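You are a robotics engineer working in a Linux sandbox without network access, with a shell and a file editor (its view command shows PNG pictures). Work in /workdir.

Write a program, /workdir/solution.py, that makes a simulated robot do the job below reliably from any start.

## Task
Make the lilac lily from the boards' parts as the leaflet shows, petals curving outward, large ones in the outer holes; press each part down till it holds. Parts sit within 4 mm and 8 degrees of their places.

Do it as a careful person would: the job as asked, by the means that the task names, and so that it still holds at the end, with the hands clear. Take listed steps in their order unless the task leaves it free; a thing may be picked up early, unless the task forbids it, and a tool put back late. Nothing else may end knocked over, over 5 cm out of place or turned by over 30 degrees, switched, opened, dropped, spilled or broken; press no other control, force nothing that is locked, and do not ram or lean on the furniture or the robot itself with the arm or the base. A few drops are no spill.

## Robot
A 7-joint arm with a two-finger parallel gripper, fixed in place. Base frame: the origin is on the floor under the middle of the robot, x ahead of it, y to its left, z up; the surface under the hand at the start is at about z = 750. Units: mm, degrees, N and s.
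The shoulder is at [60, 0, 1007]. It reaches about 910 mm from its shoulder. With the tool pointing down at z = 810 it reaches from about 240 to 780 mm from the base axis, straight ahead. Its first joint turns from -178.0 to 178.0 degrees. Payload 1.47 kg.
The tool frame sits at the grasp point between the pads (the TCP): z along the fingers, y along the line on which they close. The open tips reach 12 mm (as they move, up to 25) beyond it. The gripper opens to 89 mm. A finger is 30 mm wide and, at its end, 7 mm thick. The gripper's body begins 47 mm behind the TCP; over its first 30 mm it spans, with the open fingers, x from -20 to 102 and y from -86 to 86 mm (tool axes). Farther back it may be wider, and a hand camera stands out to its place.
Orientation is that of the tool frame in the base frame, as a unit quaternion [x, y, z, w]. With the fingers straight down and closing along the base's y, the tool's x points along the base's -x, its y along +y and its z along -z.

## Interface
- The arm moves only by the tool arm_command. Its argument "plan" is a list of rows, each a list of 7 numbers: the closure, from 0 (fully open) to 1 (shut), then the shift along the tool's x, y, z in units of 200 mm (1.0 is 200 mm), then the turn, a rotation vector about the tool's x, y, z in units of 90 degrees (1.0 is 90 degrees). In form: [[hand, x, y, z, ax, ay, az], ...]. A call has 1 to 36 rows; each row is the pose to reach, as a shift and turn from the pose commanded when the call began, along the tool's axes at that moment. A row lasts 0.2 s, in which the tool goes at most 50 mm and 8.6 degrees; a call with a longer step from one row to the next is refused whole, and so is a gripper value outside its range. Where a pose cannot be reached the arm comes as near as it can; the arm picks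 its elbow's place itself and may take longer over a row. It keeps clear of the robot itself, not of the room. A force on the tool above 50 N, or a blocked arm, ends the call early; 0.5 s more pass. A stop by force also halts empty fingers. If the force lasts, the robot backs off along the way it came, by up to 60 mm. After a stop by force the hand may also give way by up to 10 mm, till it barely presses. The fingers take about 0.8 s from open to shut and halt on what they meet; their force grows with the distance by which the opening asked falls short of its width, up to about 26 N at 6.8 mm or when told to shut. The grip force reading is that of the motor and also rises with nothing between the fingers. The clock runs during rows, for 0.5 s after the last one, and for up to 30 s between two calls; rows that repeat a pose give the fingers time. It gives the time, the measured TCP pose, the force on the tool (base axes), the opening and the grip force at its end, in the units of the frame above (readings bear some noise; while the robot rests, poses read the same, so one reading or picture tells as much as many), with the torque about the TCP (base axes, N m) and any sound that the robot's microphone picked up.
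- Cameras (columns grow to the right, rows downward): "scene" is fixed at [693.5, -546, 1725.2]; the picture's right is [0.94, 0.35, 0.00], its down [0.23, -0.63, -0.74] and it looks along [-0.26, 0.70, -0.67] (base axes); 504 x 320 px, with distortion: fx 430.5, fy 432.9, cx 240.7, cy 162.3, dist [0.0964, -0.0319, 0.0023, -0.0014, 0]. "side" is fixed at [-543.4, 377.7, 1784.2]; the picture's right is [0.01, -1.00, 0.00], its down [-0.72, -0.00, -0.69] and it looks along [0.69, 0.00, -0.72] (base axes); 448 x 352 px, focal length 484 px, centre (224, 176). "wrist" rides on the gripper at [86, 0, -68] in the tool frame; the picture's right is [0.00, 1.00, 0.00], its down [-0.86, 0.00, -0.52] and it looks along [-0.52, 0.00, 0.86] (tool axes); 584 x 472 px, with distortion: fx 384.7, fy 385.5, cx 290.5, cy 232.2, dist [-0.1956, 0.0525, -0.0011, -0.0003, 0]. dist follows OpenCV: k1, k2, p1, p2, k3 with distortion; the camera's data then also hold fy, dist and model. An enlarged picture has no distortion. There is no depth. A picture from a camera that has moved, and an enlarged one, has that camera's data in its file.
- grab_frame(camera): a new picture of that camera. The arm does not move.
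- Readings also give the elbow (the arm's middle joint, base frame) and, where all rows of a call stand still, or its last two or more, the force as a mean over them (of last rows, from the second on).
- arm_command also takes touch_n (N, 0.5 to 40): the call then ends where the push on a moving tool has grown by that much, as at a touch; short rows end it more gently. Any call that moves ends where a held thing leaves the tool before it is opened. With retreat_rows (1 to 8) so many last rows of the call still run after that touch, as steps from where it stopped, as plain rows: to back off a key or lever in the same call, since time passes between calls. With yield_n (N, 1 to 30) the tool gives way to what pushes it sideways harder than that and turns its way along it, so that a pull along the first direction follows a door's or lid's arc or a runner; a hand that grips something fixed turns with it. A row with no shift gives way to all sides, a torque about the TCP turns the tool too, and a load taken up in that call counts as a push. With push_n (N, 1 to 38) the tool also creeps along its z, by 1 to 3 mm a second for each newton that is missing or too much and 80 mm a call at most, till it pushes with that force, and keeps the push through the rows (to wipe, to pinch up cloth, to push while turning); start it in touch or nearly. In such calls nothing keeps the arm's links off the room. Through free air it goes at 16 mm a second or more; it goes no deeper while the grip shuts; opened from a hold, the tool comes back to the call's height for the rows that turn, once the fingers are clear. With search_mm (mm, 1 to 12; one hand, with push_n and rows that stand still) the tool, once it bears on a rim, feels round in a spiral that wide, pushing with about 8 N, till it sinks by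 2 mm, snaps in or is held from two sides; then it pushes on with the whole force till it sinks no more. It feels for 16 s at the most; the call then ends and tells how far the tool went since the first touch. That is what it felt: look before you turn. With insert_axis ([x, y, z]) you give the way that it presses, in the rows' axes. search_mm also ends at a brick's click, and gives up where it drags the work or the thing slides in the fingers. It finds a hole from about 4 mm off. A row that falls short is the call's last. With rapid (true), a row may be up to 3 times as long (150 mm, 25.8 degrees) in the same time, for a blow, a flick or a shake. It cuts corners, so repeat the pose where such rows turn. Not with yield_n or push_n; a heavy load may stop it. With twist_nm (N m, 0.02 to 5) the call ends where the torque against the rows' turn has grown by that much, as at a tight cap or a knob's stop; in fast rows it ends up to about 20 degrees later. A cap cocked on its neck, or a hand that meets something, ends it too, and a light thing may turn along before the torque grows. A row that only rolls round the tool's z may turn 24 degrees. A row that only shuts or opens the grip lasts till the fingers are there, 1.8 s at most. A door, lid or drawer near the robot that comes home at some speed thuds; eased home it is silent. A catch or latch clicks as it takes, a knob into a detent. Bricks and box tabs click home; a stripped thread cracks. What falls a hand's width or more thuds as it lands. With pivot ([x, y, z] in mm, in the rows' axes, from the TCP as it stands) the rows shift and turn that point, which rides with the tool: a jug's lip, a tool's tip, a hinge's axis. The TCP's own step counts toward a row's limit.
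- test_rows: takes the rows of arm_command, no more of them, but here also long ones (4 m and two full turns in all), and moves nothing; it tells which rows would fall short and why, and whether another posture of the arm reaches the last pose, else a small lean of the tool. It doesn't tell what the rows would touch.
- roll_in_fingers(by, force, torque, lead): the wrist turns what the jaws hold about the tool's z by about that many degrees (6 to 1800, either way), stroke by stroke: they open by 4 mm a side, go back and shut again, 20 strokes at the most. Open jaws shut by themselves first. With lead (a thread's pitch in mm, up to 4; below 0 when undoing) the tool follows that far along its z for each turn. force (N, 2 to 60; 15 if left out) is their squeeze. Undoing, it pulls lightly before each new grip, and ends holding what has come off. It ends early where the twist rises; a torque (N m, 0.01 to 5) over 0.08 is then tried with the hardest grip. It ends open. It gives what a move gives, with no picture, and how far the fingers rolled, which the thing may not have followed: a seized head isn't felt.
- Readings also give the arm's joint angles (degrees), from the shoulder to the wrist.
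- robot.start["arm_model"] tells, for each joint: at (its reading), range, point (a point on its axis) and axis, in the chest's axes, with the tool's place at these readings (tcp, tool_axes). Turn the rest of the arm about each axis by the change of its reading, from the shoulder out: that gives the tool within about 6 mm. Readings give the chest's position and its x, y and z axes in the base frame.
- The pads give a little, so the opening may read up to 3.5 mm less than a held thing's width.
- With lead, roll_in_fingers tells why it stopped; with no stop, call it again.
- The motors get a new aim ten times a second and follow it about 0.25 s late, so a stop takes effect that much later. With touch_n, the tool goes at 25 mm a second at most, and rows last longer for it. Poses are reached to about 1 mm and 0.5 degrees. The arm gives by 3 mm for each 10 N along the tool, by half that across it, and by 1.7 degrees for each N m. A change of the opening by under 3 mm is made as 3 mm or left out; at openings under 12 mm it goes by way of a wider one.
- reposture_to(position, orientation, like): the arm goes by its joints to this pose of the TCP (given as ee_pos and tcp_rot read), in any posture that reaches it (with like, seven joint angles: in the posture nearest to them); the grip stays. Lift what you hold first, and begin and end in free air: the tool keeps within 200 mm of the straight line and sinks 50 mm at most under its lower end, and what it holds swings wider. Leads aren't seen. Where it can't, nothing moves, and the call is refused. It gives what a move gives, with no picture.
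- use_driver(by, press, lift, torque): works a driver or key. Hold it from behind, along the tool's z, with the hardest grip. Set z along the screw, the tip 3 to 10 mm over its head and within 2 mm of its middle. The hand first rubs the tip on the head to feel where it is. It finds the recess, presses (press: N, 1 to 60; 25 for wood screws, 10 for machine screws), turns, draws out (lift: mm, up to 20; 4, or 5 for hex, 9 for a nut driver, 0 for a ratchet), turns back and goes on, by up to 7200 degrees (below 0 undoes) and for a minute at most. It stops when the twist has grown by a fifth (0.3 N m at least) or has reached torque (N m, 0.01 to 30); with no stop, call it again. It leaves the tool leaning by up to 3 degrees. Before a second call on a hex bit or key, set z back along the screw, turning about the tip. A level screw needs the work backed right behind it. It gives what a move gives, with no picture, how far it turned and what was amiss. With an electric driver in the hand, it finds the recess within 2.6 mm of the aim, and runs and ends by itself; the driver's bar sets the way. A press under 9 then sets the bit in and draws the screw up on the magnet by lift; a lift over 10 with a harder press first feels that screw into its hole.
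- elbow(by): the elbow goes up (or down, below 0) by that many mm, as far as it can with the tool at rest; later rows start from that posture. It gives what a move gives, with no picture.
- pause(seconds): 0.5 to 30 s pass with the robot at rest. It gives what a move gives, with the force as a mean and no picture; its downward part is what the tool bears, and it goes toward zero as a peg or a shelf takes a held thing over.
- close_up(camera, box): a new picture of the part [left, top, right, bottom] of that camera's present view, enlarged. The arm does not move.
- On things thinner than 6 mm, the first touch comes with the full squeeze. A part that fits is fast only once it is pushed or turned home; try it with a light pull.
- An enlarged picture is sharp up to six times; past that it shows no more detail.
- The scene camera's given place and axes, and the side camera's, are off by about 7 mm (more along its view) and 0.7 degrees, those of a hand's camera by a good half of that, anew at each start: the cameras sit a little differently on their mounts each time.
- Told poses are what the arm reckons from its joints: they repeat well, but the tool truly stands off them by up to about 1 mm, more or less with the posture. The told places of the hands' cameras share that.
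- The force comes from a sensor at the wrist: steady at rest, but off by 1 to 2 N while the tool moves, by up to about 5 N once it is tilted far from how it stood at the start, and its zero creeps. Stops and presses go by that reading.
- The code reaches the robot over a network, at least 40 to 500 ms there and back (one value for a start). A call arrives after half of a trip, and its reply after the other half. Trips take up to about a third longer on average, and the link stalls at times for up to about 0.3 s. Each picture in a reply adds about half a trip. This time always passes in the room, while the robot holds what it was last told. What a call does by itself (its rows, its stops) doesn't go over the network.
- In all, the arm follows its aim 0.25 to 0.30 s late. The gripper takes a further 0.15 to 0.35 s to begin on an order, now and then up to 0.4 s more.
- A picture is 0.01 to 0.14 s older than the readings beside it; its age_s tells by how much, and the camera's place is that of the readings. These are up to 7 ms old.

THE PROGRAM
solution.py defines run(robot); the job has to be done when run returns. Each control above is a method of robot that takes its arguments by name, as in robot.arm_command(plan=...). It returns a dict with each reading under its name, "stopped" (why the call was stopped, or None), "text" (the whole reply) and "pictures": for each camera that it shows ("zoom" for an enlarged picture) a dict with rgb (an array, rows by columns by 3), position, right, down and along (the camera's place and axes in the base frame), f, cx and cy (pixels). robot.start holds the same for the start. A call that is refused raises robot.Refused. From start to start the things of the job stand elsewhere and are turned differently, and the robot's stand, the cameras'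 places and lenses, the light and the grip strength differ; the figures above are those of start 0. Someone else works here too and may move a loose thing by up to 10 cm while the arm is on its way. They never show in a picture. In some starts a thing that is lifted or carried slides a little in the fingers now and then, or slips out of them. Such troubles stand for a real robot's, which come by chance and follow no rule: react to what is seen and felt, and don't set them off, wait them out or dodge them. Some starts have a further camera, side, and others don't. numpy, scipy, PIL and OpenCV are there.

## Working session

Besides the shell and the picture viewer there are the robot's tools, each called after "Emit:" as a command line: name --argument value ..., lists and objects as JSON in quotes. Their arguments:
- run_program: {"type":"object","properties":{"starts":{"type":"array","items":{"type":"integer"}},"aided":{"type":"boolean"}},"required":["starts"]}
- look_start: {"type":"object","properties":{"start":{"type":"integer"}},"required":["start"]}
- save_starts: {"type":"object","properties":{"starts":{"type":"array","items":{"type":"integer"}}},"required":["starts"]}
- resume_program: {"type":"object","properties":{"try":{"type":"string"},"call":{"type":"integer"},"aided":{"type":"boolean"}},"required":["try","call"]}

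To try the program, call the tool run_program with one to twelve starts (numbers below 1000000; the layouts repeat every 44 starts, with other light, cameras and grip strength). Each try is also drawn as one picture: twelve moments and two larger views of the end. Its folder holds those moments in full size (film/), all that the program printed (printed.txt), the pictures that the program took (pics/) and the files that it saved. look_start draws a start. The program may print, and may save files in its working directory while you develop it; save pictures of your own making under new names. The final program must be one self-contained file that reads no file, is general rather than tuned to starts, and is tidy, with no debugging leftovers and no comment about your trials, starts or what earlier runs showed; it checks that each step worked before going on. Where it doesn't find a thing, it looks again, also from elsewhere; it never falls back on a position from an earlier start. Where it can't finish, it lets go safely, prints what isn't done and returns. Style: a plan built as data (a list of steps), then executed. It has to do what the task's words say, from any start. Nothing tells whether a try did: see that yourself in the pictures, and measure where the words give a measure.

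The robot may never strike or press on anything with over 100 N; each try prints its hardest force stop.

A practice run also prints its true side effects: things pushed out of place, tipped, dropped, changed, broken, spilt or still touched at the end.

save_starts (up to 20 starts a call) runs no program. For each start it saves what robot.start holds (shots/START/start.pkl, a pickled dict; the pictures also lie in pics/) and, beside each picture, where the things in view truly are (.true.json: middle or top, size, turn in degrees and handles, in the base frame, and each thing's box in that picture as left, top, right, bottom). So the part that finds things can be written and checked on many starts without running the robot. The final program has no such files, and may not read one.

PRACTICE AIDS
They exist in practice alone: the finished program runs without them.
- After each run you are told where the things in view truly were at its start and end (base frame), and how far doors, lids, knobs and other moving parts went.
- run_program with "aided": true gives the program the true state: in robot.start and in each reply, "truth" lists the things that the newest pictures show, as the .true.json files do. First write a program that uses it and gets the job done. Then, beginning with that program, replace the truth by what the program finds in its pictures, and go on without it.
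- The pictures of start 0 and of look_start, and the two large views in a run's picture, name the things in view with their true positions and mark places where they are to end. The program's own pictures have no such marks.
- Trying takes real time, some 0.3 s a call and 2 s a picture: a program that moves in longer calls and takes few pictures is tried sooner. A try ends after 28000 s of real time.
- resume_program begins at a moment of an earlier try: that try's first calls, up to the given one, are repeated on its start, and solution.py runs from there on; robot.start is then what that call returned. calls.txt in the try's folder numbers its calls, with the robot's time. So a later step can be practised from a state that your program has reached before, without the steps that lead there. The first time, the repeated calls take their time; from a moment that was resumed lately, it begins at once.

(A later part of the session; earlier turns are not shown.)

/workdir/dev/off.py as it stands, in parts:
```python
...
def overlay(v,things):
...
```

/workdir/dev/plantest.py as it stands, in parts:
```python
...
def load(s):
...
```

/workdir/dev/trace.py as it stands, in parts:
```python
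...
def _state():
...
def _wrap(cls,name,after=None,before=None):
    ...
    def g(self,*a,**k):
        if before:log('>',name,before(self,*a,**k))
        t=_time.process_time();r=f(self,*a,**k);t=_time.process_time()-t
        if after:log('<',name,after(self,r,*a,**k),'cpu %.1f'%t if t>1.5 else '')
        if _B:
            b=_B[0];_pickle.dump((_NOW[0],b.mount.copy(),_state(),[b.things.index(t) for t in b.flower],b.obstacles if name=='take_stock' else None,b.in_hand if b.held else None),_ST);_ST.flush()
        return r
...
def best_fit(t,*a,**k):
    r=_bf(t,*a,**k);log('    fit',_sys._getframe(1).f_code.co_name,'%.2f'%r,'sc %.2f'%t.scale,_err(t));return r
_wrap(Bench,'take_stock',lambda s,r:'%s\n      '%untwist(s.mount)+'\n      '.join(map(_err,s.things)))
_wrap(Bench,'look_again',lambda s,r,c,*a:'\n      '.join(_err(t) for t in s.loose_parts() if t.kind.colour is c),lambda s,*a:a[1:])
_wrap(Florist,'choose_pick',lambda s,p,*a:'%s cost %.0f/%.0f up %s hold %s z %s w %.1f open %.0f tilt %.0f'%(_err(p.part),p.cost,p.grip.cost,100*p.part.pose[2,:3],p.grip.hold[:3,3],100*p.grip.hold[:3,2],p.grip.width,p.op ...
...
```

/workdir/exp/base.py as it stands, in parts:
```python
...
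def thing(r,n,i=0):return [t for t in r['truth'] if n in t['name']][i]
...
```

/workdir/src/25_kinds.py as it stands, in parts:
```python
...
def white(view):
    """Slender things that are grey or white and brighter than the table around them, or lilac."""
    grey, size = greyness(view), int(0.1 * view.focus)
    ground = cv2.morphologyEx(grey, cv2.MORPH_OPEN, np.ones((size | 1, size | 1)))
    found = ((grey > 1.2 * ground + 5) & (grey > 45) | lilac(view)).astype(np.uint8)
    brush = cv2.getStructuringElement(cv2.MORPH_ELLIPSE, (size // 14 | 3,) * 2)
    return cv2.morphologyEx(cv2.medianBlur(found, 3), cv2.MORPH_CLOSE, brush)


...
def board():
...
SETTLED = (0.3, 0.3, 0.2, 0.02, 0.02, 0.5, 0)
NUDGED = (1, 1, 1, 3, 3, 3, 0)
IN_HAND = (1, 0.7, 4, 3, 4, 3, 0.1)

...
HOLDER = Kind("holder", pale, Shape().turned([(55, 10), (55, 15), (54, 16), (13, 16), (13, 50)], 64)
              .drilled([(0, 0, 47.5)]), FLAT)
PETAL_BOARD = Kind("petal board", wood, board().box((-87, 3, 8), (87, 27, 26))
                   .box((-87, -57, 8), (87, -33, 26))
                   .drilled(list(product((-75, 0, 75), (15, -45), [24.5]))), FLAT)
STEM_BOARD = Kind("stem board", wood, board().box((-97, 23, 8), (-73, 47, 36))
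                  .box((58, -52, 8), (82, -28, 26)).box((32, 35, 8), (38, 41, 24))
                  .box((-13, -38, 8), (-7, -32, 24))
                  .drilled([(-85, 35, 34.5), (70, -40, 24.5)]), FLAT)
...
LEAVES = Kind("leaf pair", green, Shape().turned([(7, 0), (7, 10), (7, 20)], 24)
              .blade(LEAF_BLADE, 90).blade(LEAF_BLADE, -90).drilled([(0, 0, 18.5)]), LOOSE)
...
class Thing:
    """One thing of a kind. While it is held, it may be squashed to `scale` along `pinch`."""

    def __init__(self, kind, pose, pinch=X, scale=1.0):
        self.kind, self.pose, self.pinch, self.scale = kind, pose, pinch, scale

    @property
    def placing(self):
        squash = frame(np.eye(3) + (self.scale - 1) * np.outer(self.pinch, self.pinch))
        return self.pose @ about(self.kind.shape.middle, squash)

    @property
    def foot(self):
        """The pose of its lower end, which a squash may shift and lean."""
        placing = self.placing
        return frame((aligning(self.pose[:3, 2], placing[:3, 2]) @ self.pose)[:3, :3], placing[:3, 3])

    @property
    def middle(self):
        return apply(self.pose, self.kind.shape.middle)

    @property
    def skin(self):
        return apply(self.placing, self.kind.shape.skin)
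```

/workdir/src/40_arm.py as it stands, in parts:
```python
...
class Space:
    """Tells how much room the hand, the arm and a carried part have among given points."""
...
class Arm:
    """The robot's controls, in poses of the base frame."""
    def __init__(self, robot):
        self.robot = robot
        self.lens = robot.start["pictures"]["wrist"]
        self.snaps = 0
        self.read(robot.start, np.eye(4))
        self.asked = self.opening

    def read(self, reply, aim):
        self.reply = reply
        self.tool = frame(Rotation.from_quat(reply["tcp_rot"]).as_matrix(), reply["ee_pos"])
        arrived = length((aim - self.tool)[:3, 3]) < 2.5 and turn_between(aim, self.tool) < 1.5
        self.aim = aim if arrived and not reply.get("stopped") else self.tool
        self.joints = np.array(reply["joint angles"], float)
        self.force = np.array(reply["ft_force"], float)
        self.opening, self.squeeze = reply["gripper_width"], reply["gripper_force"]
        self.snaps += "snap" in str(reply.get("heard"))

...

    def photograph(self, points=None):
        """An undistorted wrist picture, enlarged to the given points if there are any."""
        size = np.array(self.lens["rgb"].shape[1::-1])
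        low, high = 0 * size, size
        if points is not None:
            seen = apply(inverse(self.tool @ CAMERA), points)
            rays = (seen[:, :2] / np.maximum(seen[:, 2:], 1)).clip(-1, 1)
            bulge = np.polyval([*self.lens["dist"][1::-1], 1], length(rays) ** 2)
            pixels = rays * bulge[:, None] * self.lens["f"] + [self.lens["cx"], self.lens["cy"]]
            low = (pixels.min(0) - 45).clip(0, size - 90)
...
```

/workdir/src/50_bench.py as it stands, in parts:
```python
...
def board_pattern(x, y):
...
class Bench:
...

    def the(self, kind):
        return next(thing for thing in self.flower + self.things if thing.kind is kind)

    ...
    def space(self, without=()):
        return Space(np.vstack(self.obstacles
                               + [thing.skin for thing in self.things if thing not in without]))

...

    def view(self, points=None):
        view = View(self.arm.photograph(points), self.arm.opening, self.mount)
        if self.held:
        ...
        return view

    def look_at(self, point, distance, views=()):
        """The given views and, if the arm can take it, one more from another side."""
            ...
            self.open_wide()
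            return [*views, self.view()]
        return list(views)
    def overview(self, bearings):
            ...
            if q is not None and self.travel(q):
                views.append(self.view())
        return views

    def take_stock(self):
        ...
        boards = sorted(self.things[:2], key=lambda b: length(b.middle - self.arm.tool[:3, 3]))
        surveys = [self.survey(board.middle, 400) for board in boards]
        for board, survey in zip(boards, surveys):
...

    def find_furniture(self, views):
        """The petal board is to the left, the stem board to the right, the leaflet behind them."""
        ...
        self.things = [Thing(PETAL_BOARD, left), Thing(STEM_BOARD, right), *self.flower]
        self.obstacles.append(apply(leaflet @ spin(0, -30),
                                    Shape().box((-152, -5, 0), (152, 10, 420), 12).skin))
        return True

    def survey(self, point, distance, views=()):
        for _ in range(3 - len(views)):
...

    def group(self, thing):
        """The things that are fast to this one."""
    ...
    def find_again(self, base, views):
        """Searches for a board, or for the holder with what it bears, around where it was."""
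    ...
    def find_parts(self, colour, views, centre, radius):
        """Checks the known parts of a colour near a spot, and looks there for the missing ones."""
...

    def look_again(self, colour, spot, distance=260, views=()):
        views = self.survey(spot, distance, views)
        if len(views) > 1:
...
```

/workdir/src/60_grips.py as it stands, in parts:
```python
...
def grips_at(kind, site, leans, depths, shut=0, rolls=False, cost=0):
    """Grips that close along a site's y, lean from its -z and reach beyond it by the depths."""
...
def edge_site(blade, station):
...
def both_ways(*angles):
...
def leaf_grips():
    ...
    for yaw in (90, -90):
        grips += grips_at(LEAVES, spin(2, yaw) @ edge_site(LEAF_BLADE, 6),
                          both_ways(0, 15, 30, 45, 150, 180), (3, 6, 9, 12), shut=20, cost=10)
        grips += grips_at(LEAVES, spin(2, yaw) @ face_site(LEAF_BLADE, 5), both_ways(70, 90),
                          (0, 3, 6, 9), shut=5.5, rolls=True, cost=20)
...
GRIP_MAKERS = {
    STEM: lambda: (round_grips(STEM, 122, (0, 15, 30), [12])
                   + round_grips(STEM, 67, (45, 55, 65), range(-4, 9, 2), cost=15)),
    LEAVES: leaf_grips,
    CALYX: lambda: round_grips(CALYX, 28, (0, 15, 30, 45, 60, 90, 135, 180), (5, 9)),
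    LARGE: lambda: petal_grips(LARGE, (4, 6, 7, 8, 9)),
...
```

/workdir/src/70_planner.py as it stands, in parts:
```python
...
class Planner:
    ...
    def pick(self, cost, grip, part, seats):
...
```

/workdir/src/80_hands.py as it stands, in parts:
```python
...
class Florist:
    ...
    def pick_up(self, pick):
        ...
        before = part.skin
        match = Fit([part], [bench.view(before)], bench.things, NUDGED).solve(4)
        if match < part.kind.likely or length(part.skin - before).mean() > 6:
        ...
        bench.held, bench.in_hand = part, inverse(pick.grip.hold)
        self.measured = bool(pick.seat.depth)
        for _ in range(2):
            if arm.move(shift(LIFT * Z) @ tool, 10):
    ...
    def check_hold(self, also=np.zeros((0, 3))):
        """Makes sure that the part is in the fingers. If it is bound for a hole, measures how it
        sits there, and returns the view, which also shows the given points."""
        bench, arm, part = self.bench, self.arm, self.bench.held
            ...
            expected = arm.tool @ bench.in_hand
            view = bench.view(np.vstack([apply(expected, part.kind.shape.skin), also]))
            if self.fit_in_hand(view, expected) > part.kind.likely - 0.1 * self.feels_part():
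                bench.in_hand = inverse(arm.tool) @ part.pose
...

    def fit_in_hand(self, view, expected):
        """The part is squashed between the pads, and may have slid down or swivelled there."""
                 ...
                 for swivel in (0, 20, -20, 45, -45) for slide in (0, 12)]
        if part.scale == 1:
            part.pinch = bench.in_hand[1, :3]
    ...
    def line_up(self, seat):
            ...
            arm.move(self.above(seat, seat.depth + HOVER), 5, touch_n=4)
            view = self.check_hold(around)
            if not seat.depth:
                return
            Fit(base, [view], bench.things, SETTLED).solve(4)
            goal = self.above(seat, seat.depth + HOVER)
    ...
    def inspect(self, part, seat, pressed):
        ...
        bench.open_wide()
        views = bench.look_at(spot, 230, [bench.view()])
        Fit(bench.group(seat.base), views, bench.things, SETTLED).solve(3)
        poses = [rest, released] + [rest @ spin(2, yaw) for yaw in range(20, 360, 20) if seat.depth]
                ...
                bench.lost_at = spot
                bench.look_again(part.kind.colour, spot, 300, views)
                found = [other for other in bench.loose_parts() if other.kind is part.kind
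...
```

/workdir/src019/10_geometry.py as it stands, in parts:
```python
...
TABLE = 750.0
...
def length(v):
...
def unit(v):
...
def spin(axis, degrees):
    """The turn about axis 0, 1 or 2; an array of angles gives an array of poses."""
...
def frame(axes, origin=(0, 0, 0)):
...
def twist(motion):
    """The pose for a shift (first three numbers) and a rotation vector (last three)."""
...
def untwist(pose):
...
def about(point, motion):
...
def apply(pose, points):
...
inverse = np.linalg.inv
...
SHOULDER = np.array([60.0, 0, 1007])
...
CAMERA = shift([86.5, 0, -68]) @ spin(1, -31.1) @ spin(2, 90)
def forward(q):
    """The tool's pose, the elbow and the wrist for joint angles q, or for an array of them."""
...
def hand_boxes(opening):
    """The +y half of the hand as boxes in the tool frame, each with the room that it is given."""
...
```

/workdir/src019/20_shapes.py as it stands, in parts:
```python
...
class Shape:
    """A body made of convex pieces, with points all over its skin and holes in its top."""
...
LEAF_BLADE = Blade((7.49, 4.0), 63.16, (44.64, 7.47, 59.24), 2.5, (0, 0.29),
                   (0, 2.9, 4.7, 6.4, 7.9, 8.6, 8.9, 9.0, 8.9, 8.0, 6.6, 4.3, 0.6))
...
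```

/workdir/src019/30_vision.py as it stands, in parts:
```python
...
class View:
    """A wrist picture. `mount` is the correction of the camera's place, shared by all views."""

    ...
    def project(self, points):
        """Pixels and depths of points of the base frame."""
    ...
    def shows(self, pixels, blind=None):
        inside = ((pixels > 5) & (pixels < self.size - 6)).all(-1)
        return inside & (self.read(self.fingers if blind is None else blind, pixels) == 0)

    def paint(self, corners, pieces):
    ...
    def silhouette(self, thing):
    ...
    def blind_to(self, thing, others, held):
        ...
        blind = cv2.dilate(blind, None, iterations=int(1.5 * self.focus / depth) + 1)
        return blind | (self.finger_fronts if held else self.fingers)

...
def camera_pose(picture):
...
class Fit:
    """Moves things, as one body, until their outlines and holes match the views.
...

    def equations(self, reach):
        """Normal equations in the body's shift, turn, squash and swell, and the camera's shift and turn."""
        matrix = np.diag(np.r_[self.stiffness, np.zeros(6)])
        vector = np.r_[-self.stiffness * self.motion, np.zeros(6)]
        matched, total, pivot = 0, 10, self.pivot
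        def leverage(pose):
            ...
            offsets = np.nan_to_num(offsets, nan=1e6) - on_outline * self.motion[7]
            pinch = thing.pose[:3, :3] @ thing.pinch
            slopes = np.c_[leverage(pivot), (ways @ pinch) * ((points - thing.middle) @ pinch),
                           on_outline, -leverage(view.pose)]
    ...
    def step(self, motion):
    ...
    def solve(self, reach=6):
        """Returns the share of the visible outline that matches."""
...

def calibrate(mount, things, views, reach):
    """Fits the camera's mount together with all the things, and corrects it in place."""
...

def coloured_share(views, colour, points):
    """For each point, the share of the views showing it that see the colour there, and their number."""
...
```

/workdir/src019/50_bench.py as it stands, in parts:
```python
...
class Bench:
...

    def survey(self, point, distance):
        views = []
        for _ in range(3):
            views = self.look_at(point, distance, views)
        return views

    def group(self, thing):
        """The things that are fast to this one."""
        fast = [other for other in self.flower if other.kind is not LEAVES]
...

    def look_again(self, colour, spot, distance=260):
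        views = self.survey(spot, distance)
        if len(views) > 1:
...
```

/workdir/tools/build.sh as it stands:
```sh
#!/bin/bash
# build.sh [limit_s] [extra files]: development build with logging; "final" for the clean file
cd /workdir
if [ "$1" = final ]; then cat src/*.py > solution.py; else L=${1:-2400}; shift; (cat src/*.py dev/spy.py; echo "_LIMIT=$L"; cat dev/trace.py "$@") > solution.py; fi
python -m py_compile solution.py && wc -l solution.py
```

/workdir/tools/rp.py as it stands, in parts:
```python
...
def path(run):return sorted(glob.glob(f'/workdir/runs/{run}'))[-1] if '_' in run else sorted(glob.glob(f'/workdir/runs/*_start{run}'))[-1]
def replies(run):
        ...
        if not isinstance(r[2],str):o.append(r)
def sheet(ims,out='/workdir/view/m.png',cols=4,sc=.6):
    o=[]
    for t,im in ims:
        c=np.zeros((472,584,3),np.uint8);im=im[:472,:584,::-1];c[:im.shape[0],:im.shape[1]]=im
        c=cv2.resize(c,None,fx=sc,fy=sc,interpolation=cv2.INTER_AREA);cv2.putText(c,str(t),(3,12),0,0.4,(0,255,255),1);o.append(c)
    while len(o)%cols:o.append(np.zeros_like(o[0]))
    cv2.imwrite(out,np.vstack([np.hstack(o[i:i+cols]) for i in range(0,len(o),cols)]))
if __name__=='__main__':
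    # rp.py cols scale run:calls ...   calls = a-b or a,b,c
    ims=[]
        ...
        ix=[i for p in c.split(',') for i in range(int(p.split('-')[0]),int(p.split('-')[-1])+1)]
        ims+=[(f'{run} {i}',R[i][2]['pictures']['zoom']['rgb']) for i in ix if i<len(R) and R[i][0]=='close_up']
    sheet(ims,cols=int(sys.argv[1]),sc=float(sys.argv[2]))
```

```bash
cd /workdir
python - <<'E'
def sub(p,a,b,n=1):
    s=open(p).read()
    assert s.count(a)>=1,(p,a)
    open(p,'w').write(s.replace(a,b))
g='src/10_geometry.py'
s=open(g).read().rstrip('\n')+'''


def hand_corners(opening):
    """The corners of the hand's boxes, by side and box; the last four of each are toward +x."""
    low, high, _ = hand_boxes(opening)
    half = np.array([list(product(*zip(a - [2, 0.5, 2], b + 2))) for a, b in zip(low, high)])
    return np.array([half, half * [1, -1, 1]])


def arm_balls(q):
    """Balls (x, y, z, radius) that cover the arm."""
    tool, elbow, wrist = forward(q)
    chain = np.c_[[apply(tool, -170 * Z), apply(tool, -245 * Z), wrist, elbow, SHOULDER, SHOULDER / 2],
                  [58, 62, 75, 105, 105, 130]]
    return np.linspace(chain[:-1], chain[1:], 10).reshape(-1, 4)

'''
open(g,'w').write(s)

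k='src/25_kinds.py'
sub(k,"int(0.1 * view.focus)","int(40 * view.scale)")
sub(k,'''    """One thing of a kind. While it is held, it may be squashed to `scale` along `pinch`."""

    def __init__(self, kind, pose, pinch=X, scale=1.0):''','''    """One thing of a kind. In the fingers it is squashed to `scale` along the y of the frame `pinch`."""

    def __init__(self, kind, pose, pinch=np.eye(4), scale=1.0):''')
sub(k,'''        squash = frame(np.eye(3) + (self.scale - 1) * np.outer(self.pinch, self.pinch))
        return self.pose @ about(self.kind.shape.middle, squash)''','''        return self.pose @ self.pinch @ np.diag([1, self.scale, 1, 1]) @ inverse(self.pinch)''')
sub(k,"IN_HAND = (1, 0.7, 4, 3, 4, 3, 0.1)","IN_HAND = (0.7, 0.4, 2, 1.5, 3, 2, 0.02)")

v='src/30_vision.py'
s=open(v).read()
a=s.index('    """A wrist picture.');b=s.index('    @property\n    def pose')
s=s[:a]+'''    """An undistorted picture of a spot. `mount` is the correction of its camera's place."""

    def __init__(self, picture, mount, spot):
        self.rgb = cv2.GaussianBlur(picture["rgb"].astype(np.float32), (0, 0), 0.7)
        self.channels = cv2.split(self.rgb)
        self.size = np.array(self.rgb.shape[1::-1])
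        self.focus, self.centre = picture["f"], np.array([picture["cx"], picture["cy"]]) - 0.5
        self.told, self.mount = camera_pose(picture), mount
        self.distance = length(spot - self.pose[:3, 3])
        self.scale = self.focus / self.distance
        self.masks, self.fields = {}, {}
        self.hidden, self.hides_held = np.zeros((2, *self.rgb.shape[:2]), np.uint8)

    def mark_hand(self, tool, corners):
        """Notes what the hand hides. Of a finger beyond a held part, only one face can hide that."""
        eye = apply(inverse(tool), self.pose[:3, 3])
        for box in corners.reshape(-1, 8, 3):
            beyond = (box[:, 1] > max(0, eye[1] - 5)).all() or (box[:, 1] < min(0, eye[1] + 5)).all()
            face = slice(4, 8) if eye[0] > 0 else slice(4)
            self.hidden |= self.paint(apply(tool, box), [slice(8)])
            self.hides_held |= self.paint(apply(tool, box), [face if beyond else slice(8)])

    def mark_balls(self, balls):
        """Notes what is hidden by those balls that are in front of the spot."""
        for pixel, depth, ball in zip(*self.project(balls[:, :3]), balls):
            if ball[3] < depth and length(ball[:3] - self.pose[:3, 3]) < self.distance:
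                for image in (self.hidden, self.hides_held):
                    cv2.circle(image, pixel.astype(int).tolist(), int(ball[3] * self.focus / depth), 1, -1)

'''+s[b:]
s=s.replace("self.read(self.fingers if blind is None","self.read(self.hidden if blind is None")
s=s.replace("(self.finger_fronts if held else self.fingers)","(self.hides_held if held else self.hidden)")
s=s.replace('''            pinch = thing.pose[:3, :3] @ thing.pinch
            slopes = np.c_[leverage(pivot), (ways @ pinch) * ((points - thing.middle) @ pinch),''','''            _, across, _, middle = (thing.pose @ thing.pinch)[:3].T
            slopes = np.c_[leverage(pivot), (ways @ across) * ((points - middle) @ across),''')
s=s.replace('''    def equations(self, reach):
        """Normal equations in the body's shift, turn, squash and swell, and the camera's shift and turn."""
        matrix = np.diag(np.r_[self.stiffness, np.zeros(6)])
        vector = np.r_[-self.stiffness * self.motion, np.zeros(6)]''','''    def equations(self, reach, mounts=()):
        """Normal equations in the body's shift, turn, squash and swell, and the mounts' shifts and turns."""
        matrix = np.diag(np.r_[self.stiffness, np.zeros(6 * len(mounts))])
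        vector = np.r_[-self.stiffness * self.motion, np.zeros(6 * len(mounts))]''')
s=s.replace('''            slopes = np.c_[leverage(pivot), (ways @ across) * ((points - middle) @ across),
                           on_outline, -leverage(view.pose)]''','''            slopes = np.column_stack([
                leverage(pivot), (ways @ across) * ((points - middle) @ across), on_outline,
                *(-leverage(view.pose) * (mount is view.mount) for mount in mounts)])''')
a=s.index('def calibrate(');b=s.index('def coloured_share')
s=s[:a]+'''def calibrate(cameras, things, views, reach):
    """Fits the cameras' mounts together with all the things, and corrects them in place."""
    fits, mounts = [Fit([thing], views, things) for thing in things], [c.mount for c in cameras]
    stiffness = 1 / np.concatenate([camera.doubt for camera in cameras]) ** 2
    for span in np.geomspace(reach, 1, 8):
        total, pull = np.diag(stiffness), -stiffness * np.concatenate([*map(untwist, mounts)])
        parts = []
        for fit in fits:
            matrix, vector = fit.equations(span, mounts)
            parts.append(np.linalg.solve(matrix[:8, :8], np.c_[matrix[:8, 8:], vector[:8]]))
            total += matrix[8:, 8:] - matrix[8:, :8] @ parts[-1][:, :-1]
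            pull += vector[8:] - matrix[8:, :8] @ parts[-1][:, -1]
        motions = np.linalg.solve(total, pull)
        for mount, motion in zip(mounts, motions.reshape(-1, 6)):
            mount[:] = mount @ twist(motion)
        for fit, part in zip(fits, parts):
            fit.step(part[:, -1] - part[:, :-1] @ motions)


def aim_roughly(mount, boards, views):
    """Turns a mount until the boards, and not their surroundings, cover the wood in its views."""
    views = [view for view in views if view.mount is mount]
    grid = np.array(list(product(range(-136, 137, 8), range(-92, 93, 8), [8])))
    points = np.array([apply(board.pose, grid) for board in boards])

    def cover(turn):
        mount[:] = turn
        return (coloured_share(views, wood, points)[0] @ board_pattern(*grid.T[:2])).sum()

    mount[:] = max((spin(0, a) @ spin(1, b) for a, b in product(np.arange(-2.6, 2.7, 0.2), repeat=2)),
                   key=cover)


'''+s[b:]
open(v,'w').write(s)

r='src/40_arm.py'
s=open(r).read()
s=s.replace('        self.lens = robot.start["pictures"]["wrist"]\n','')
a=s.index('    def photograph(')
s=s[:a].rstrip('\n')+'''


class Camera:
    """Takes views with one of the robot's cameras."""

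    def __init__(self, arm, name):
        self.arm, self.name, self.lens = arm, name, arm.robot.start["pictures"][name]
        self.fixed = name != "wrist"
        self.mount = np.eye(4)
        self.doubt = np.array((8, 8, 15, 1, 1, 1) if self.fixed else (4, 4, 6, 0.5, 0.5, 0.5))

    def box_around(self, points):
        lens, size = self.lens, np.array(self.lens["rgb"].shape[1::-1])
        pose = camera_pose(lens) if self.fixed else self.arm.tool @ CAMERA
        seen = apply(inverse(pose @ self.mount), points)
        rays = (seen[:, :2] / np.maximum(seen[:, 2:], 1)).clip(-1, 1)
        bulge = np.polyval([*lens.get("dist", [0, 0])[1::-1], 1], length(rays) ** 2)
        pixels = (rays * bulge[:, None] * lens["f"] + [lens["cx"], lens["cy"]]).clip(0, size)
        half = (np.ptp(pixels, axis=0) / 2 + (8 if self.fixed else 45)).clip(size / 12, size / 2)
        middle = ((pixels.min(0) + pixels.max(0)) / 2).clip(half, size - half)
        return np.r_[middle - half, middle + half].astype(int).tolist()

    def view(self, points, screens=np.zeros((0, 4))):
        """A view enlarged to the points; `screens` are balls that may stand in the way."""
        arm = self.arm
        reply = arm.robot.close_up(camera=self.name, box=self.box_around(points))
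        view = View(reply["pictures"]["zoom"], self.mount, points.mean(0))
        if self.fixed:
            view.mark_hand(arm.tool, hand_corners(arm.opening))
            view.mark_balls(np.vstack([arm_balls(arm.joints), screens]))
        else:
            view.mark_hand(view.told @ inverse(CAMERA), hand_corners(arm.opening)[:, :4])
        return view

'''
open(r,'w').write(s)
E
cat dev/percept.py; cat dev/collect.py
```

```text
exec(open('/workdir/dev/off.py').read())
def rect(x,y,a,b,m):return 2*((abs(x)<a)&(abs(y)<b))-1*((abs(x)<a+m)&(abs(y)<b+m))
ims=[]
for s in sys.argv[1:]:
    R=replies('01[67]_start'+s);T=truths(R);mount=np.eye(4);t0=time.time()
    V=[View(r['pictures']['zoom'],88.8,mount) for n,k,r in R if n=='close_up'];O=V[:3]
    near=lambda g:(length(g[...,:2])>300)&(length(g[...,:2])<850)
    s1,a=find_patch(O,wood,8,lambda x,y:rect(x,y,120,75,20),range(0,180,4),near)
    s2,b=find_patch(O,wood,8,lambda x,y:rect(x,y,120,75,20),range(0,180,4),lambda g:near(g)&(length(g-a[:3,3])>280))
    a,b=sorted([a,b],key=lambda p:-heading(p[:3,3]));row=shift((a+b)[:3,3]/2)@spin(2,heading(b[:3,3]-a[:3,3]))
    a,b=[p if p[:3,0]@row[:3,0]>0 else p@spin(2,180) for p in (a,b)]
    s3,h=find_patch(O,pale,16,lambda x,y:2*(np.hypot(x,y)<55)-1*(np.hypot(x,y)<75),[0],lambda g:length(g-row[:3,3])<230)
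    s4,l=find_patch(O,pale,0,lambda x,y:2*((abs(x)<140+.15*y)&(y>0)&(y<90))-1*((abs(x)<175)&(y>-30)&(y<90)),heading(row[:3,0])+np.arange(-24,25,3),lambda g:length(g-apply(row,200*Y))<220)
    lt=[t for t in T if 'leaflet' in t['name']]
    print(s,'scores %.2f %.2f %.2f %.2f'%(s1,s2,s3,s4),'H',apply(inverse(row),h[:3,3])[:2],'L',untwist(inverse(row)@l)[[0,1,5]],untwist(inverse(shift(lt[0]['centre'])@spin(2,lt[0]['yaw']))@l)[[0,1,5]] if lt else '','%.1fs'%(time.time()-t0))
    if len(V)<10:continue
    th=[Thing(PETAL_BOARD,a),Thing(STEM_BOARD,b),Thing(HOLDER,h)]
    calibrate(mount,th,V,14)
    A,B=sorted([V[3:6],V[7:10]],key=lambda v:length(sum(x.pose[:3,3] for x in v)/3-a[:3,3]))
    th+=discover([LARGE]*3+[SMALL]*3,A,a[:3,3],270,th);t1=time.time()
    th+=discover([STEM,LEAVES,CALYX],B,b[:3,3],250,th)
    th+=discover([STAMENS],B,b[:3,3],130,th);t2=time.time()
    calibrate(mount,th,V,3);print('  mount',untwist(mount)*[1,1,1,10,10,10],'%.1f %.1f %.1fs'%(t1-t0,t2-t1,time.time()-t2))
    E=np.array([err(t,T) for t in th]);m=np.nanmedian(E,0);print('  ',len(th),'med',m,' '.join('%s%s%.2f'%(t.kind.name[:2]+t.kind.name[-1],e if abs(e-m).max()>2 else '',Fit([t],A if t.kind.colour is lilac else B if t.kind.freedom is LOOSE else V,th,[0]*7).solve(1)) for t,e in zip(th,E)))
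    ims+=[(s,overlay(v,th)) for v in (A[0],B[0])];pickle.dump((mount,l,[(t.kind.name,t.pose) for t in th]),open(f'/workdir/dev/scene{s}.pkl','wb'))
sheet(ims,cols=2,sc=1.3)
def viewpoints(point,distance,tool,seen):
    az,el,roll=np.array(list(product(range(0,360,30),(82,70,58,46),range(0,360,30)))).T
    cameras=shift(point)@spin(2,az)@spin(1,270-el)@spin(2,roll)@shift(-distance*Z)
    tools=cameras@inverse(CAMERA)
    cost=between(tools[:,:3,2],-Z)+0.2*turn_between(tools,tool)
    for d in seen:cost+=4*np.maximum(0,48-between(cameras[:,:3,2],d))
    return tools[cost.argsort()]
def run(robot):
    robot=Spy(robot);arm=Arm(robot)
    poles=[np.linspace([*p['position'][:2],700],p['position'],60) for n,p in robot.start['pictures'].items() if n!='wrist']
    space=Space(np.vstack(poles))
    def go(q):
        way=space.route(arm.joints,q,OPEN,None)
        if way is None:return False
        for w in way:arm.swing(w)
        return True
    azs=(-22,12,46)
    if heading(arm.tool[:3,3])>15:azs=azs[::-1]
    for az in azs:
        tool=spin(2,az)@shift([450,0,1230])@spin(1,170)@spin(2,-90)@inverse(CAMERA)
        q=space.posture(tool,arm.joints);log('over',az,tool[:3,3],tool[:3,2],q)
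        if q is not None and go(q):arm.photograph()
    T=lambda n:[t for t in robot.truth.values() if n in t['name']][0]
    pts=poles[:]
    for n in('petal board','stem board','holder'):
        t=T(n);pts.append(apply(shift([*t['centre'][:2],750])@spin(2,t['yaw']),Shape().box([-150,-120,0],[150,120,150],15).skin))
    for t in [t for t in robot.truth.values() if 'leaflet' in t['name']]:pts.append(apply(shift([*t['centre'][:2],750])@spin(2,t['yaw'])@shift([0,-121,0])@spin(0,-30),Shape().box([-150,0,0],[150,10,420],15).skin))
    space=Space(np.vstack(pts))
    zones=[('petal board',400,3),('holder',330,1),('stem board',400,3)]
    if azs[-1]<0:zones=zones[::-1]
    for n,dist,k in zones:
        seen=[]
        for i in range(k):
            t0=_time.time()
            for tool in viewpoints(np.r_[T(n)['centre'][:2],770],dist,arm.tool,seen):
                q=space.posture(tool,arm.joints)
                if q is not None and awkwardness(q)<30 and space.hand_room(tool,OPEN)>15 and go(q):break
            seen.append((arm.tool@CAMERA)[:3,2]);log(n,arm.tool[:3,3],'dir',100*seen[-1],'cpu+move %.1f'%(_time.time()-t0));arm.photograph()
```

```bash
cd /workdir && cat > tools/ed.py <<'E'
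def sub(p,a,b):
    p='/workdir/'+(p if '/' in p else __import__('glob').glob('/workdir/src/'+p+'*')[0][9:])
    s=open(p).read()
    assert s.count(a)==1,(p,s.count(a),a)
    open(p,'w').write(s.replace(a,b))
def cut(p,a,b,new):
    "replace from marker a up to (not including) marker b (None: the end)"
    p='/workdir/'+(p if '/' in p else __import__('glob').glob('/workdir/src/'+p+'*')[0][9:])
    s=open(p).read()
    assert s.count(a)==1,(p,s.count(a),a)
    i=s.index(a);j=len(s) if b is None else s.index(b,i+1)
    open(p,'w').write(s[:i]+new+s[j:])
E
PYTHONPATH=tools python - <<'E'
from ed import *
cut('50','        self.mount = np.eye(4)\n','    def the(','''        self.wrist = Camera(self.arm, "wrist")
        self.fixed = [Camera(self.arm, name) for name in robot.start["pictures"] if name != "wrist"]
        self.things, self.flower = [], []
        self.held = self.in_hand = self.lost_at = None
        self.leaflet = np.zeros((0, 3))
        tops = [camera.lens["position"] for camera in self.fixed]
        self.masts = np.vstack([np.linspace([*top[:2], TABLE], top, 60) for top in tops])

''')
sub('50','''        return Space(np.vstack(self.obstacles
                               + [thing''','''        return Space(np.vstack([self.masts, self.leaflet]
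                               + [thing''')
cut('50','    def view(self, points=None):','    def look_at(','''    def views(self, points, cameras=None):
        """Views of the points as the arm stands, by all cameras unless some are named."""
        screens = np.c_[self.leaflet, np.full(len(self.leaflet), 12)]
        views = [camera.view(points, screens) for camera in cameras or [self.wrist, *self.fixed]]
        if self.held:
            self.held.pose = self.arm.tool @ self.in_hand
            for view in views:
                view.hidden |= cv2.dilate(view.silhouette(self.held), None,
                                          iterations=int(2 * view.scale) + 1)
        return views

''')
sub('50','            return [*views, self.view()]','            return [*views, *self.views(surroundings(point, distance), [self.wrist])]')
sub('50','                views.append(self.view())','                views += self.views(surroundings(apply(camera, 480 * Z), 600), [self.wrist])')
sub('50','''def viewpoints(''','''def surroundings(point, radius):
    """Points that mark out a flat space around a point."""
    return np.vstack([point + spin(2, range(0, 360, 30))[:, :3, :3] @ [radius, 0, z] for z in (-20, 60)])


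def viewpoints(''')
cut('50','        surveys = [self.survey(board.middle, 400) for board in boards]','    def find_furniture','''        surveys = []
        for board, other in (boards, boards[::-1]):
            surveys.append(self.survey(board.middle, 400))
            views += surveys[-1] + self.views(np.vstack([other.skin, self.the(HOLDER).skin]), self.fixed)
        for board, survey in zip(boards, surveys):
            self.find_again(board, survey[:-len(self.fixed)])
        calibrate([self.wrist], self.things, [v for v in views if v.mount is self.wrist.mount], 10)
        for camera in self.fixed:
            aim_roughly(camera.mount, boards, views)
        calibrate([self.wrist, *self.fixed], self.things, views, 10)
        for board, survey in zip(boards, surveys):
            for colour in (lilac,) if board.kind is PETAL_BOARD else (green, white):
                self.find_parts(colour, survey, board.middle, 270)
        calibrate([self.wrist, *self.fixed], self.things, views, 3)

''')
sub('50','''        self.obstacles.append(apply(leaflet @ spin(0, -30),
                                    Shape().box((-152, -5, 0), (152, 10, 420), 12).skin))''','''        self.leaflet = apply(leaflet @ spin(0, -30), Shape().box((-152, -5, 0), (152, 10, 420), 12).skin)''')
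cut('50','    def survey(','    def group(','''    def survey(self, point, distance):
        """Three views from the wrist, then one from each fixed camera."""
        views = []
        for _ in range(3):
            views = self.look_at(point, distance, views)
        return views + self.views(surroundings(point, 0.6 * distance), self.fixed)

''')
sub('50','''    def look_again(self, colour, spot, distance=260, views=()):
        views = self.survey(spot, distance, views)''','''    def look_again(self, colour, spot, distance=260):
        views = self.survey(spot, distance)''')

sub('80','[bench.view(before)]','bench.views(before)')
sub('80','''        sits there, and returns the view, which also shows the given points."""''','''        sits there, and returns the views, which also show the given points."""''')
sub('80','''            view = bench.view(np.vstack([apply(expected, part.kind.shape.skin), also]))
            if self.fit_in_hand(view, expected) >''','''            views = bench.views(np.vstack([apply(expected, part.kind.shape.skin), also]))
            if self.fit_in_hand(views, expected) >''')
sub('80','                return view\n','                return views\n')
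sub('80','def fit_in_hand(self, view, expected)','def fit_in_hand(self, views, expected)')
cut('80','        if part.scale == 1:','    @property\n    def hold','''        return best_fit(part, slips, views, bench.things, 8, freedom=IN_HAND, pads=pads)

''')
sub('80','''        self.measured = bool(pick.seat.depth)
''','''        part.pinch, self.measured = pick.grip.hold, bool(pick.seat.depth)
        part.scale = np.clip(arm.opening / (pick.grip.width + 2 * pick.grip.rolls), 0.48, 1)
''')
sub('80','''            view = self.check_hold(around)''','''            views = self.check_hold(around)''')
sub('80','Fit(base, [view], bench.things, SETTLED)','Fit(base, views, bench.things, SETTLED)')
sub('80','''        views = bench.look_at(spot, 230, [bench.view()])
''','''        views = bench.views(np.vstack([surroundings(spot, 75), part.skin]))
        if coloured_share(views, part.kind.colour, part.skin)[1].mean() < 1.7:
            views = bench.look_at(spot, 230, views)
''')
sub('80','spot, 300, views)','spot, 300)')
sub('dev/trace.py',"b.mount.copy(),_state(),[b.things.index(t) for t in b.flower],b.obstacles if","{c.name:c.mount.copy() for c in [b.wrist]+b.fixed},_state(),[b.things.index(t) for t in b.flower],[b.masts,b.leaflet] if")
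sub('dev/trace.py',"'%s\\n      '%untwist(s.mount)","'%s\\n      '%[untwist(c.mount) for c in [s.wrist]+s.fixed]")
sub('60','''        grips += grips_at(LEAVES, spin(2, yaw) @ edge_site(LEAF_BLADE, 6),
                          both_ways(0, 15, 30, 45, 150, 180), (3, 6, 9, 12), shut=20, cost=10)
''','')
E
cat > tools/ov.py <<'E'
# ov.py cols scale run:calls ...  -> pictures with the model outlines as believed just after each
exec(open('/workdir/dev/off.py').read())
K={k.name:k for k in (HOLDER,PETAL_BOARD,STEM_BOARD,*GRIP_MAKERS)}
def states(run):
    f=open(path(run)+'/states.pkl','rb');o=[]
    while True:
        try:o.append(pickle.load(f))
        except Exception:return o
def things(st):
    o=[]
    for n,p,pi,sc in st[2]:t=Thing(K[n],p);t.pinch,t.scale=pi,sc;o.append(t)
    return o
class Replay:
    def __init__(s,R,i):s.start=R[0][2];s.r=R[i][2]
    def close_up(s,**k):return s.r
def state_at(R,S,i):
    while i+1<len(R) and R[i+1][0]=='close_up':i+=1
    return ([s for s in S if s[0]==i][-1:] or [s for s in S if s[0]<i][-1:] or S[:1])[0]
def view_at(R,S,i,mounts=None):
    arm=Arm(Replay(R,i));arm.read(next(R[j][2] for j in range(i,-1,-1) if 'gripper_width' in R[j][2]),np.eye(4))
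    c=Camera(arm,R[i][1]['camera']);c.mount=(mounts or state_at(R,S,i)[1])[c.name];p=R[i][2]['pictures']['zoom'];P=camera_pose(p)
    d=P[:3,:3]@unit(np.r_[(np.array(p['rgb'].shape[1::-1])/2-[p['cx'],p['cy']])/p['f'],1]);L=S[0][4][1]
    spot=P[:3,3]+d*min(1900 if c.fixed else 450,(790-P[2,3])/min(d[2],-.01))
    v=c.view(spot[None],np.c_[L,np.full(len(L),12)]);v.arm=arm;return v
if __name__=='__main__':
  ims=[]
  for a in sys.argv[3:]:
    run,c=a.split(':');R=replies(run);S=states(run)
    for i in [i for p in c.split(',') for i in range(int(p.split('-')[0]),int(p.split('-')[-1])+1)]:
        if i<len(R) and R[i][0]=='close_up':
            v=view_at(R,S,i);im=overlay(v,things(state_at(R,S,i)))
            cv2.drawContours(im,cv2.findContours(v.hidden,cv2.RETR_LIST,cv2.CHAIN_APPROX_NONE)[0],-1,(0,160,255),1)
            ims.append((f'{run} {i}',im))
  sheet(ims,cols=int(sys.argv[1]),sc=float(sys.argv[2]))
E
PYTHONPATH=tools python - <<'E'
from ed import *
cut('tools/rp.py','def sheet(',"if __name__","""def sheet(ims,out='/workdir/view/m.png',cols=4,sc=.6):
    W=int(cols*584*sc);rows=[[]]
    for t,im in ims:
        k=sc*400/im.shape[0];c=cv2.resize(np.ascontiguousarray(im[...,::-1]),(int(im.shape[1]*k),int(400*sc)),interpolation=cv2.INTER_AREA);cv2.putText(c,str(t),(3,12),0,0.4,(0,255,255),1)
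        if len(rows[-1])==cols:rows.append([])
        rows[-1].append(c)
    rows=[np.hstack(r) for r in rows];W=max(r.shape[1] for r in rows)
    cv2.imwrite(out,np.vstack([np.pad(r,((0,0),(0,W-r.shape[1]),(0,0))) for r in rows]))
""")
E
tools/build.sh 420
```

```text
1902 solution.py
```

Emit:
run_program --starts '[0,23]' --aided true

```text
start 0: the program crashed; ended at 25 s after 26 calls; force stops 0; side effects: none; picture: runs/023_start0/film.png
truly, at the start (base frame, mm): iron stem holder middle [392.0, 353.0, 775.0], turned 10.0 degrees; green leaf pair middle [661.0, 179.0, 770.0], turned -79.0 degrees; large lily petal middle [148.0, 611.0, 763.0], turned -64.0 degrees; large lily petal middle [79.0, 557.0, 759.0], turned 66.0 degrees; large lily petal middle [300.0, 513.0, 758.0], turned -118.0 degrees; small lily petal middle [158.0, 395.0, 753.0], turned -142.0 degrees; small lily petal middle [200.0, 594.0, 761.0], turned -110.0 degrees; small lily petal middle [109.0, 461.0, 755.0], turned 50.0 degrees; taped lily stem middle [545.0, 290.0, 828.0], turned -52.0 degrees; green lily calyx middle [444.0, 171.0, 769.0], turned 51.0 degrees; white lily stamen bunch middle [584.0, 122.0, 811.0], turned -52.0 degrees; petal board middle [187.0, 521.0, 763.0], turned -42.0 degrees; stem board middle [572.0, 201.0, 768.0], turned -52.0 degrees; lily leaflet middle [526.0, 679.0, 926.0], turned -44.0 degrees
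truly, at the end (base frame, mm): iron stem holder middle [392.0, 353.0, 775.0], turned 10.0 degrees; green leaf pair middle [661.0, 179.0, 770.0], turned -79.0 degrees; large lily petal middle [148.0, 611.0, 763.0], turned -64.0 degrees; large lily petal middle [79.0, 557.0, 759.0], turned 66.0 degrees; large lily petal middle [300.0, 513.0, 758.0], turned -118.0 degrees; small lily petal middle [158.0, 395.0, 753.0], turned -142.0 degrees; small lily petal middle [200.0, 594.0, 761.0], turned -110.0 degrees; small lily petal middle [109.0, 461.0, 755.0], turned 50.0 degrees; taped lily stem middle [545.0, 290.0, 828.0], turned -52.0 degrees; green lily calyx middle [444.0, 171.0, 769.0], turned 51.0 degrees; white lily stamen bunch middle [584.0, 122.0, 811.0], turned -52.0 degrees; petal board middle [187.0, 521.0, 763.0], turned -42.0 degrees; stem board middle [572.0, 201.0, 768.0], turned -52.0 degrees; lily leaflet middle [526.0, 679.0, 926.0], turned -44.0 degrees
truly, parts that move: glue gun trigger turns from 0 (shut) to 22 (open) degrees: -0 at the start, -0 to -0 on the way, -0 at the end
Traceback (most recent call last):
  File "solution.py", line 1901, in run
    try:_run(_SPY[0])
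        ~~~~^^^^^^^^^
  File "solution.py", line 1809, in run
    bench.take_stock()
    ~~~~~~~~~~~~~~~~^^
  File "solution.py", line 1867, in g
    t=_time.process_time();r=f(self,*a,**k);t=_time.process_time()-t
                             ~^^^^^^^^^^^^^
  File "solution.py", line 1133, in take_stock
    self.find_again(board, survey[:-len(self.fixed)])
    ~~~~~~~~~~~~~~~^^^^^^^^^^^^^^^^^^^^^^^^^^^^^^^^^^
  File "solution.py", line 1183, in find_again
    if Fit(moved, views, self.things, SETTLED).solve(4) > 0.6:
       ~~~^^^^^^^^^^^^^^^^^^^^^^^^^^^^^^^^^^^^
  File "solution.py", line 550, in __init__
    self.sights = [(thing, view, view.blind_to(thing, others, held=pads is not None))
                                 ~~~~~~~~~~~~~^^^^^^^^^^^^^^^^^^^^^^^^^^^^^^^^^^^^^^
  File "solution.py", line 473, in blind_to
    blind = np.zeros_like(self.fingers)
                          ^^^^^^^^^^^^
AttributeError: 'View' object has no attribute 'fingers'

start 23: the program crashed; ended at 27 s after 26 calls; force stops 0; side effects: none; picture: runs/023_start23/film.png
truly, at the start (base frame, mm): iron stem holder middle [429.0, -143.0, 775.0], turned 35.0 degrees; green leaf pair middle [463.0, -503.0, 760.0], turned -9.0 degrees; large lily petal middle [233.0, 183.0, 757.0], turned 167.0 degrees; large lily petal middle [424.0, 194.0, 763.0], turned -1.0 degrees; large lily petal middle [414.0, 31.0, 760.0], turned 29.0 degrees; small lily petal middle [260.0, 285.0, 753.0], turned -151.0 degrees; small lily petal middle [391.0, 64.0, 778.0], turned -99.0 degrees; small lily petal middle [267.0, 25.0, 759.0], turned -94.0 degrees; taped lily stem middle [422.0, -279.0, 828.0], turned -83.0 degrees; green lily calyx middle [291.0, -334.0, 769.0], turned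 -81.0 degrees; white lily stamen bunch middle [367.0, -443.0, 811.0], turned -83.0 degrees; petal board middle [365.0, 118.0, 763.0], turned -86.0 degrees; lily leaflet middle [705.0, -2.0, 926.0], turned -88.0 degrees; stem board middle [399.0, -369.0, 768.0], turned -83.0 degrees
truly, at the end (base frame, mm): iron stem holder middle [429.0, -143.0, 775.0], turned 35.0 degrees; green leaf pair middle [463.0, -503.0, 760.0], turned -9.0 degrees; large lily petal middle [233.0, 183.0, 757.0], turned 167.0 degrees; large lily petal middle [424.0, 194.0, 763.0], turned -1.0 degrees; large lily petal middle [414.0, 31.0, 760.0], turned 29.0 degrees; small lily petal middle [260.0, 285.0, 753.0], turned -151.0 degrees; small lily petal middle [391.0, 64.0, 778.0], turned -99.0 degrees; small lily petal middle [267.0, 25.0, 759.0], turned -94.0 degrees; taped lily stem middle [422.0, -279.0, 828.0], turned -83.0 degrees; green lily calyx middle [291.0, -334.0, 769.0], turned -81.0 degrees; white lily stamen bunch middle [367.0, -443.0, 811.0], turned -83.0 degrees; stem board middle [399.0, -369.0, 768.0], turned -83.0 degrees; tan rubber band middle [601.0, -501.0, 751.0]; white stamen bunch middle [649.0, -477.0, 757.0], turned -90.0 degrees; green stem wire middle [638.0, -531.0, 751.0], turned -90.0 degrees
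Traceback (most recent call last):
  File "solution.py", line 1901, in run
    try:_run(_SPY[0])
        ~~~~^^^^^^^^^
  File "solution.py", line 1809, in run
    bench.take_stock()
    ~~~~~~~~~~~~~~~~^^
  File "solution.py", line 1867, in g
    t=_time.process_time();r=f(self,*a,**k);t=_time.process_time()-t
                             ~^^^^^^^^^^^^^
  File "solution.py", line 1133, in take_stock
    self.find_again(board, survey[:-len(self.fixed)])
    ~~~~~~~~~~~~~~~^^^^^^^^^^^^^^^^^^^^^^^^^^^^^^^^^^
  File "solution.py", line 1183, in find_again
    if Fit(moved, views, self.things, SETTLED).solve(4) > 0.6:
       ~~~^^^^^^^^^^^^^^^^^^^^^^^^^^^^^^^^^^^^
  File "solution.py", line 550, in __init__
    self.sights = [(thing, view, view.blind_to(thing, others, held=pads is not None))
                                 ~~~~~~~~~~~~~^^^^^^^^^^^^^^^^^^^^^^^^^^^^^^^^^^^^^^
  File "solution.py", line 473, in blind_to
    blind = np.zeros_like(self.fingers)
                          ^^^^^^^^^^^^
AttributeError: 'View' object has no attribute 'fingers'
```

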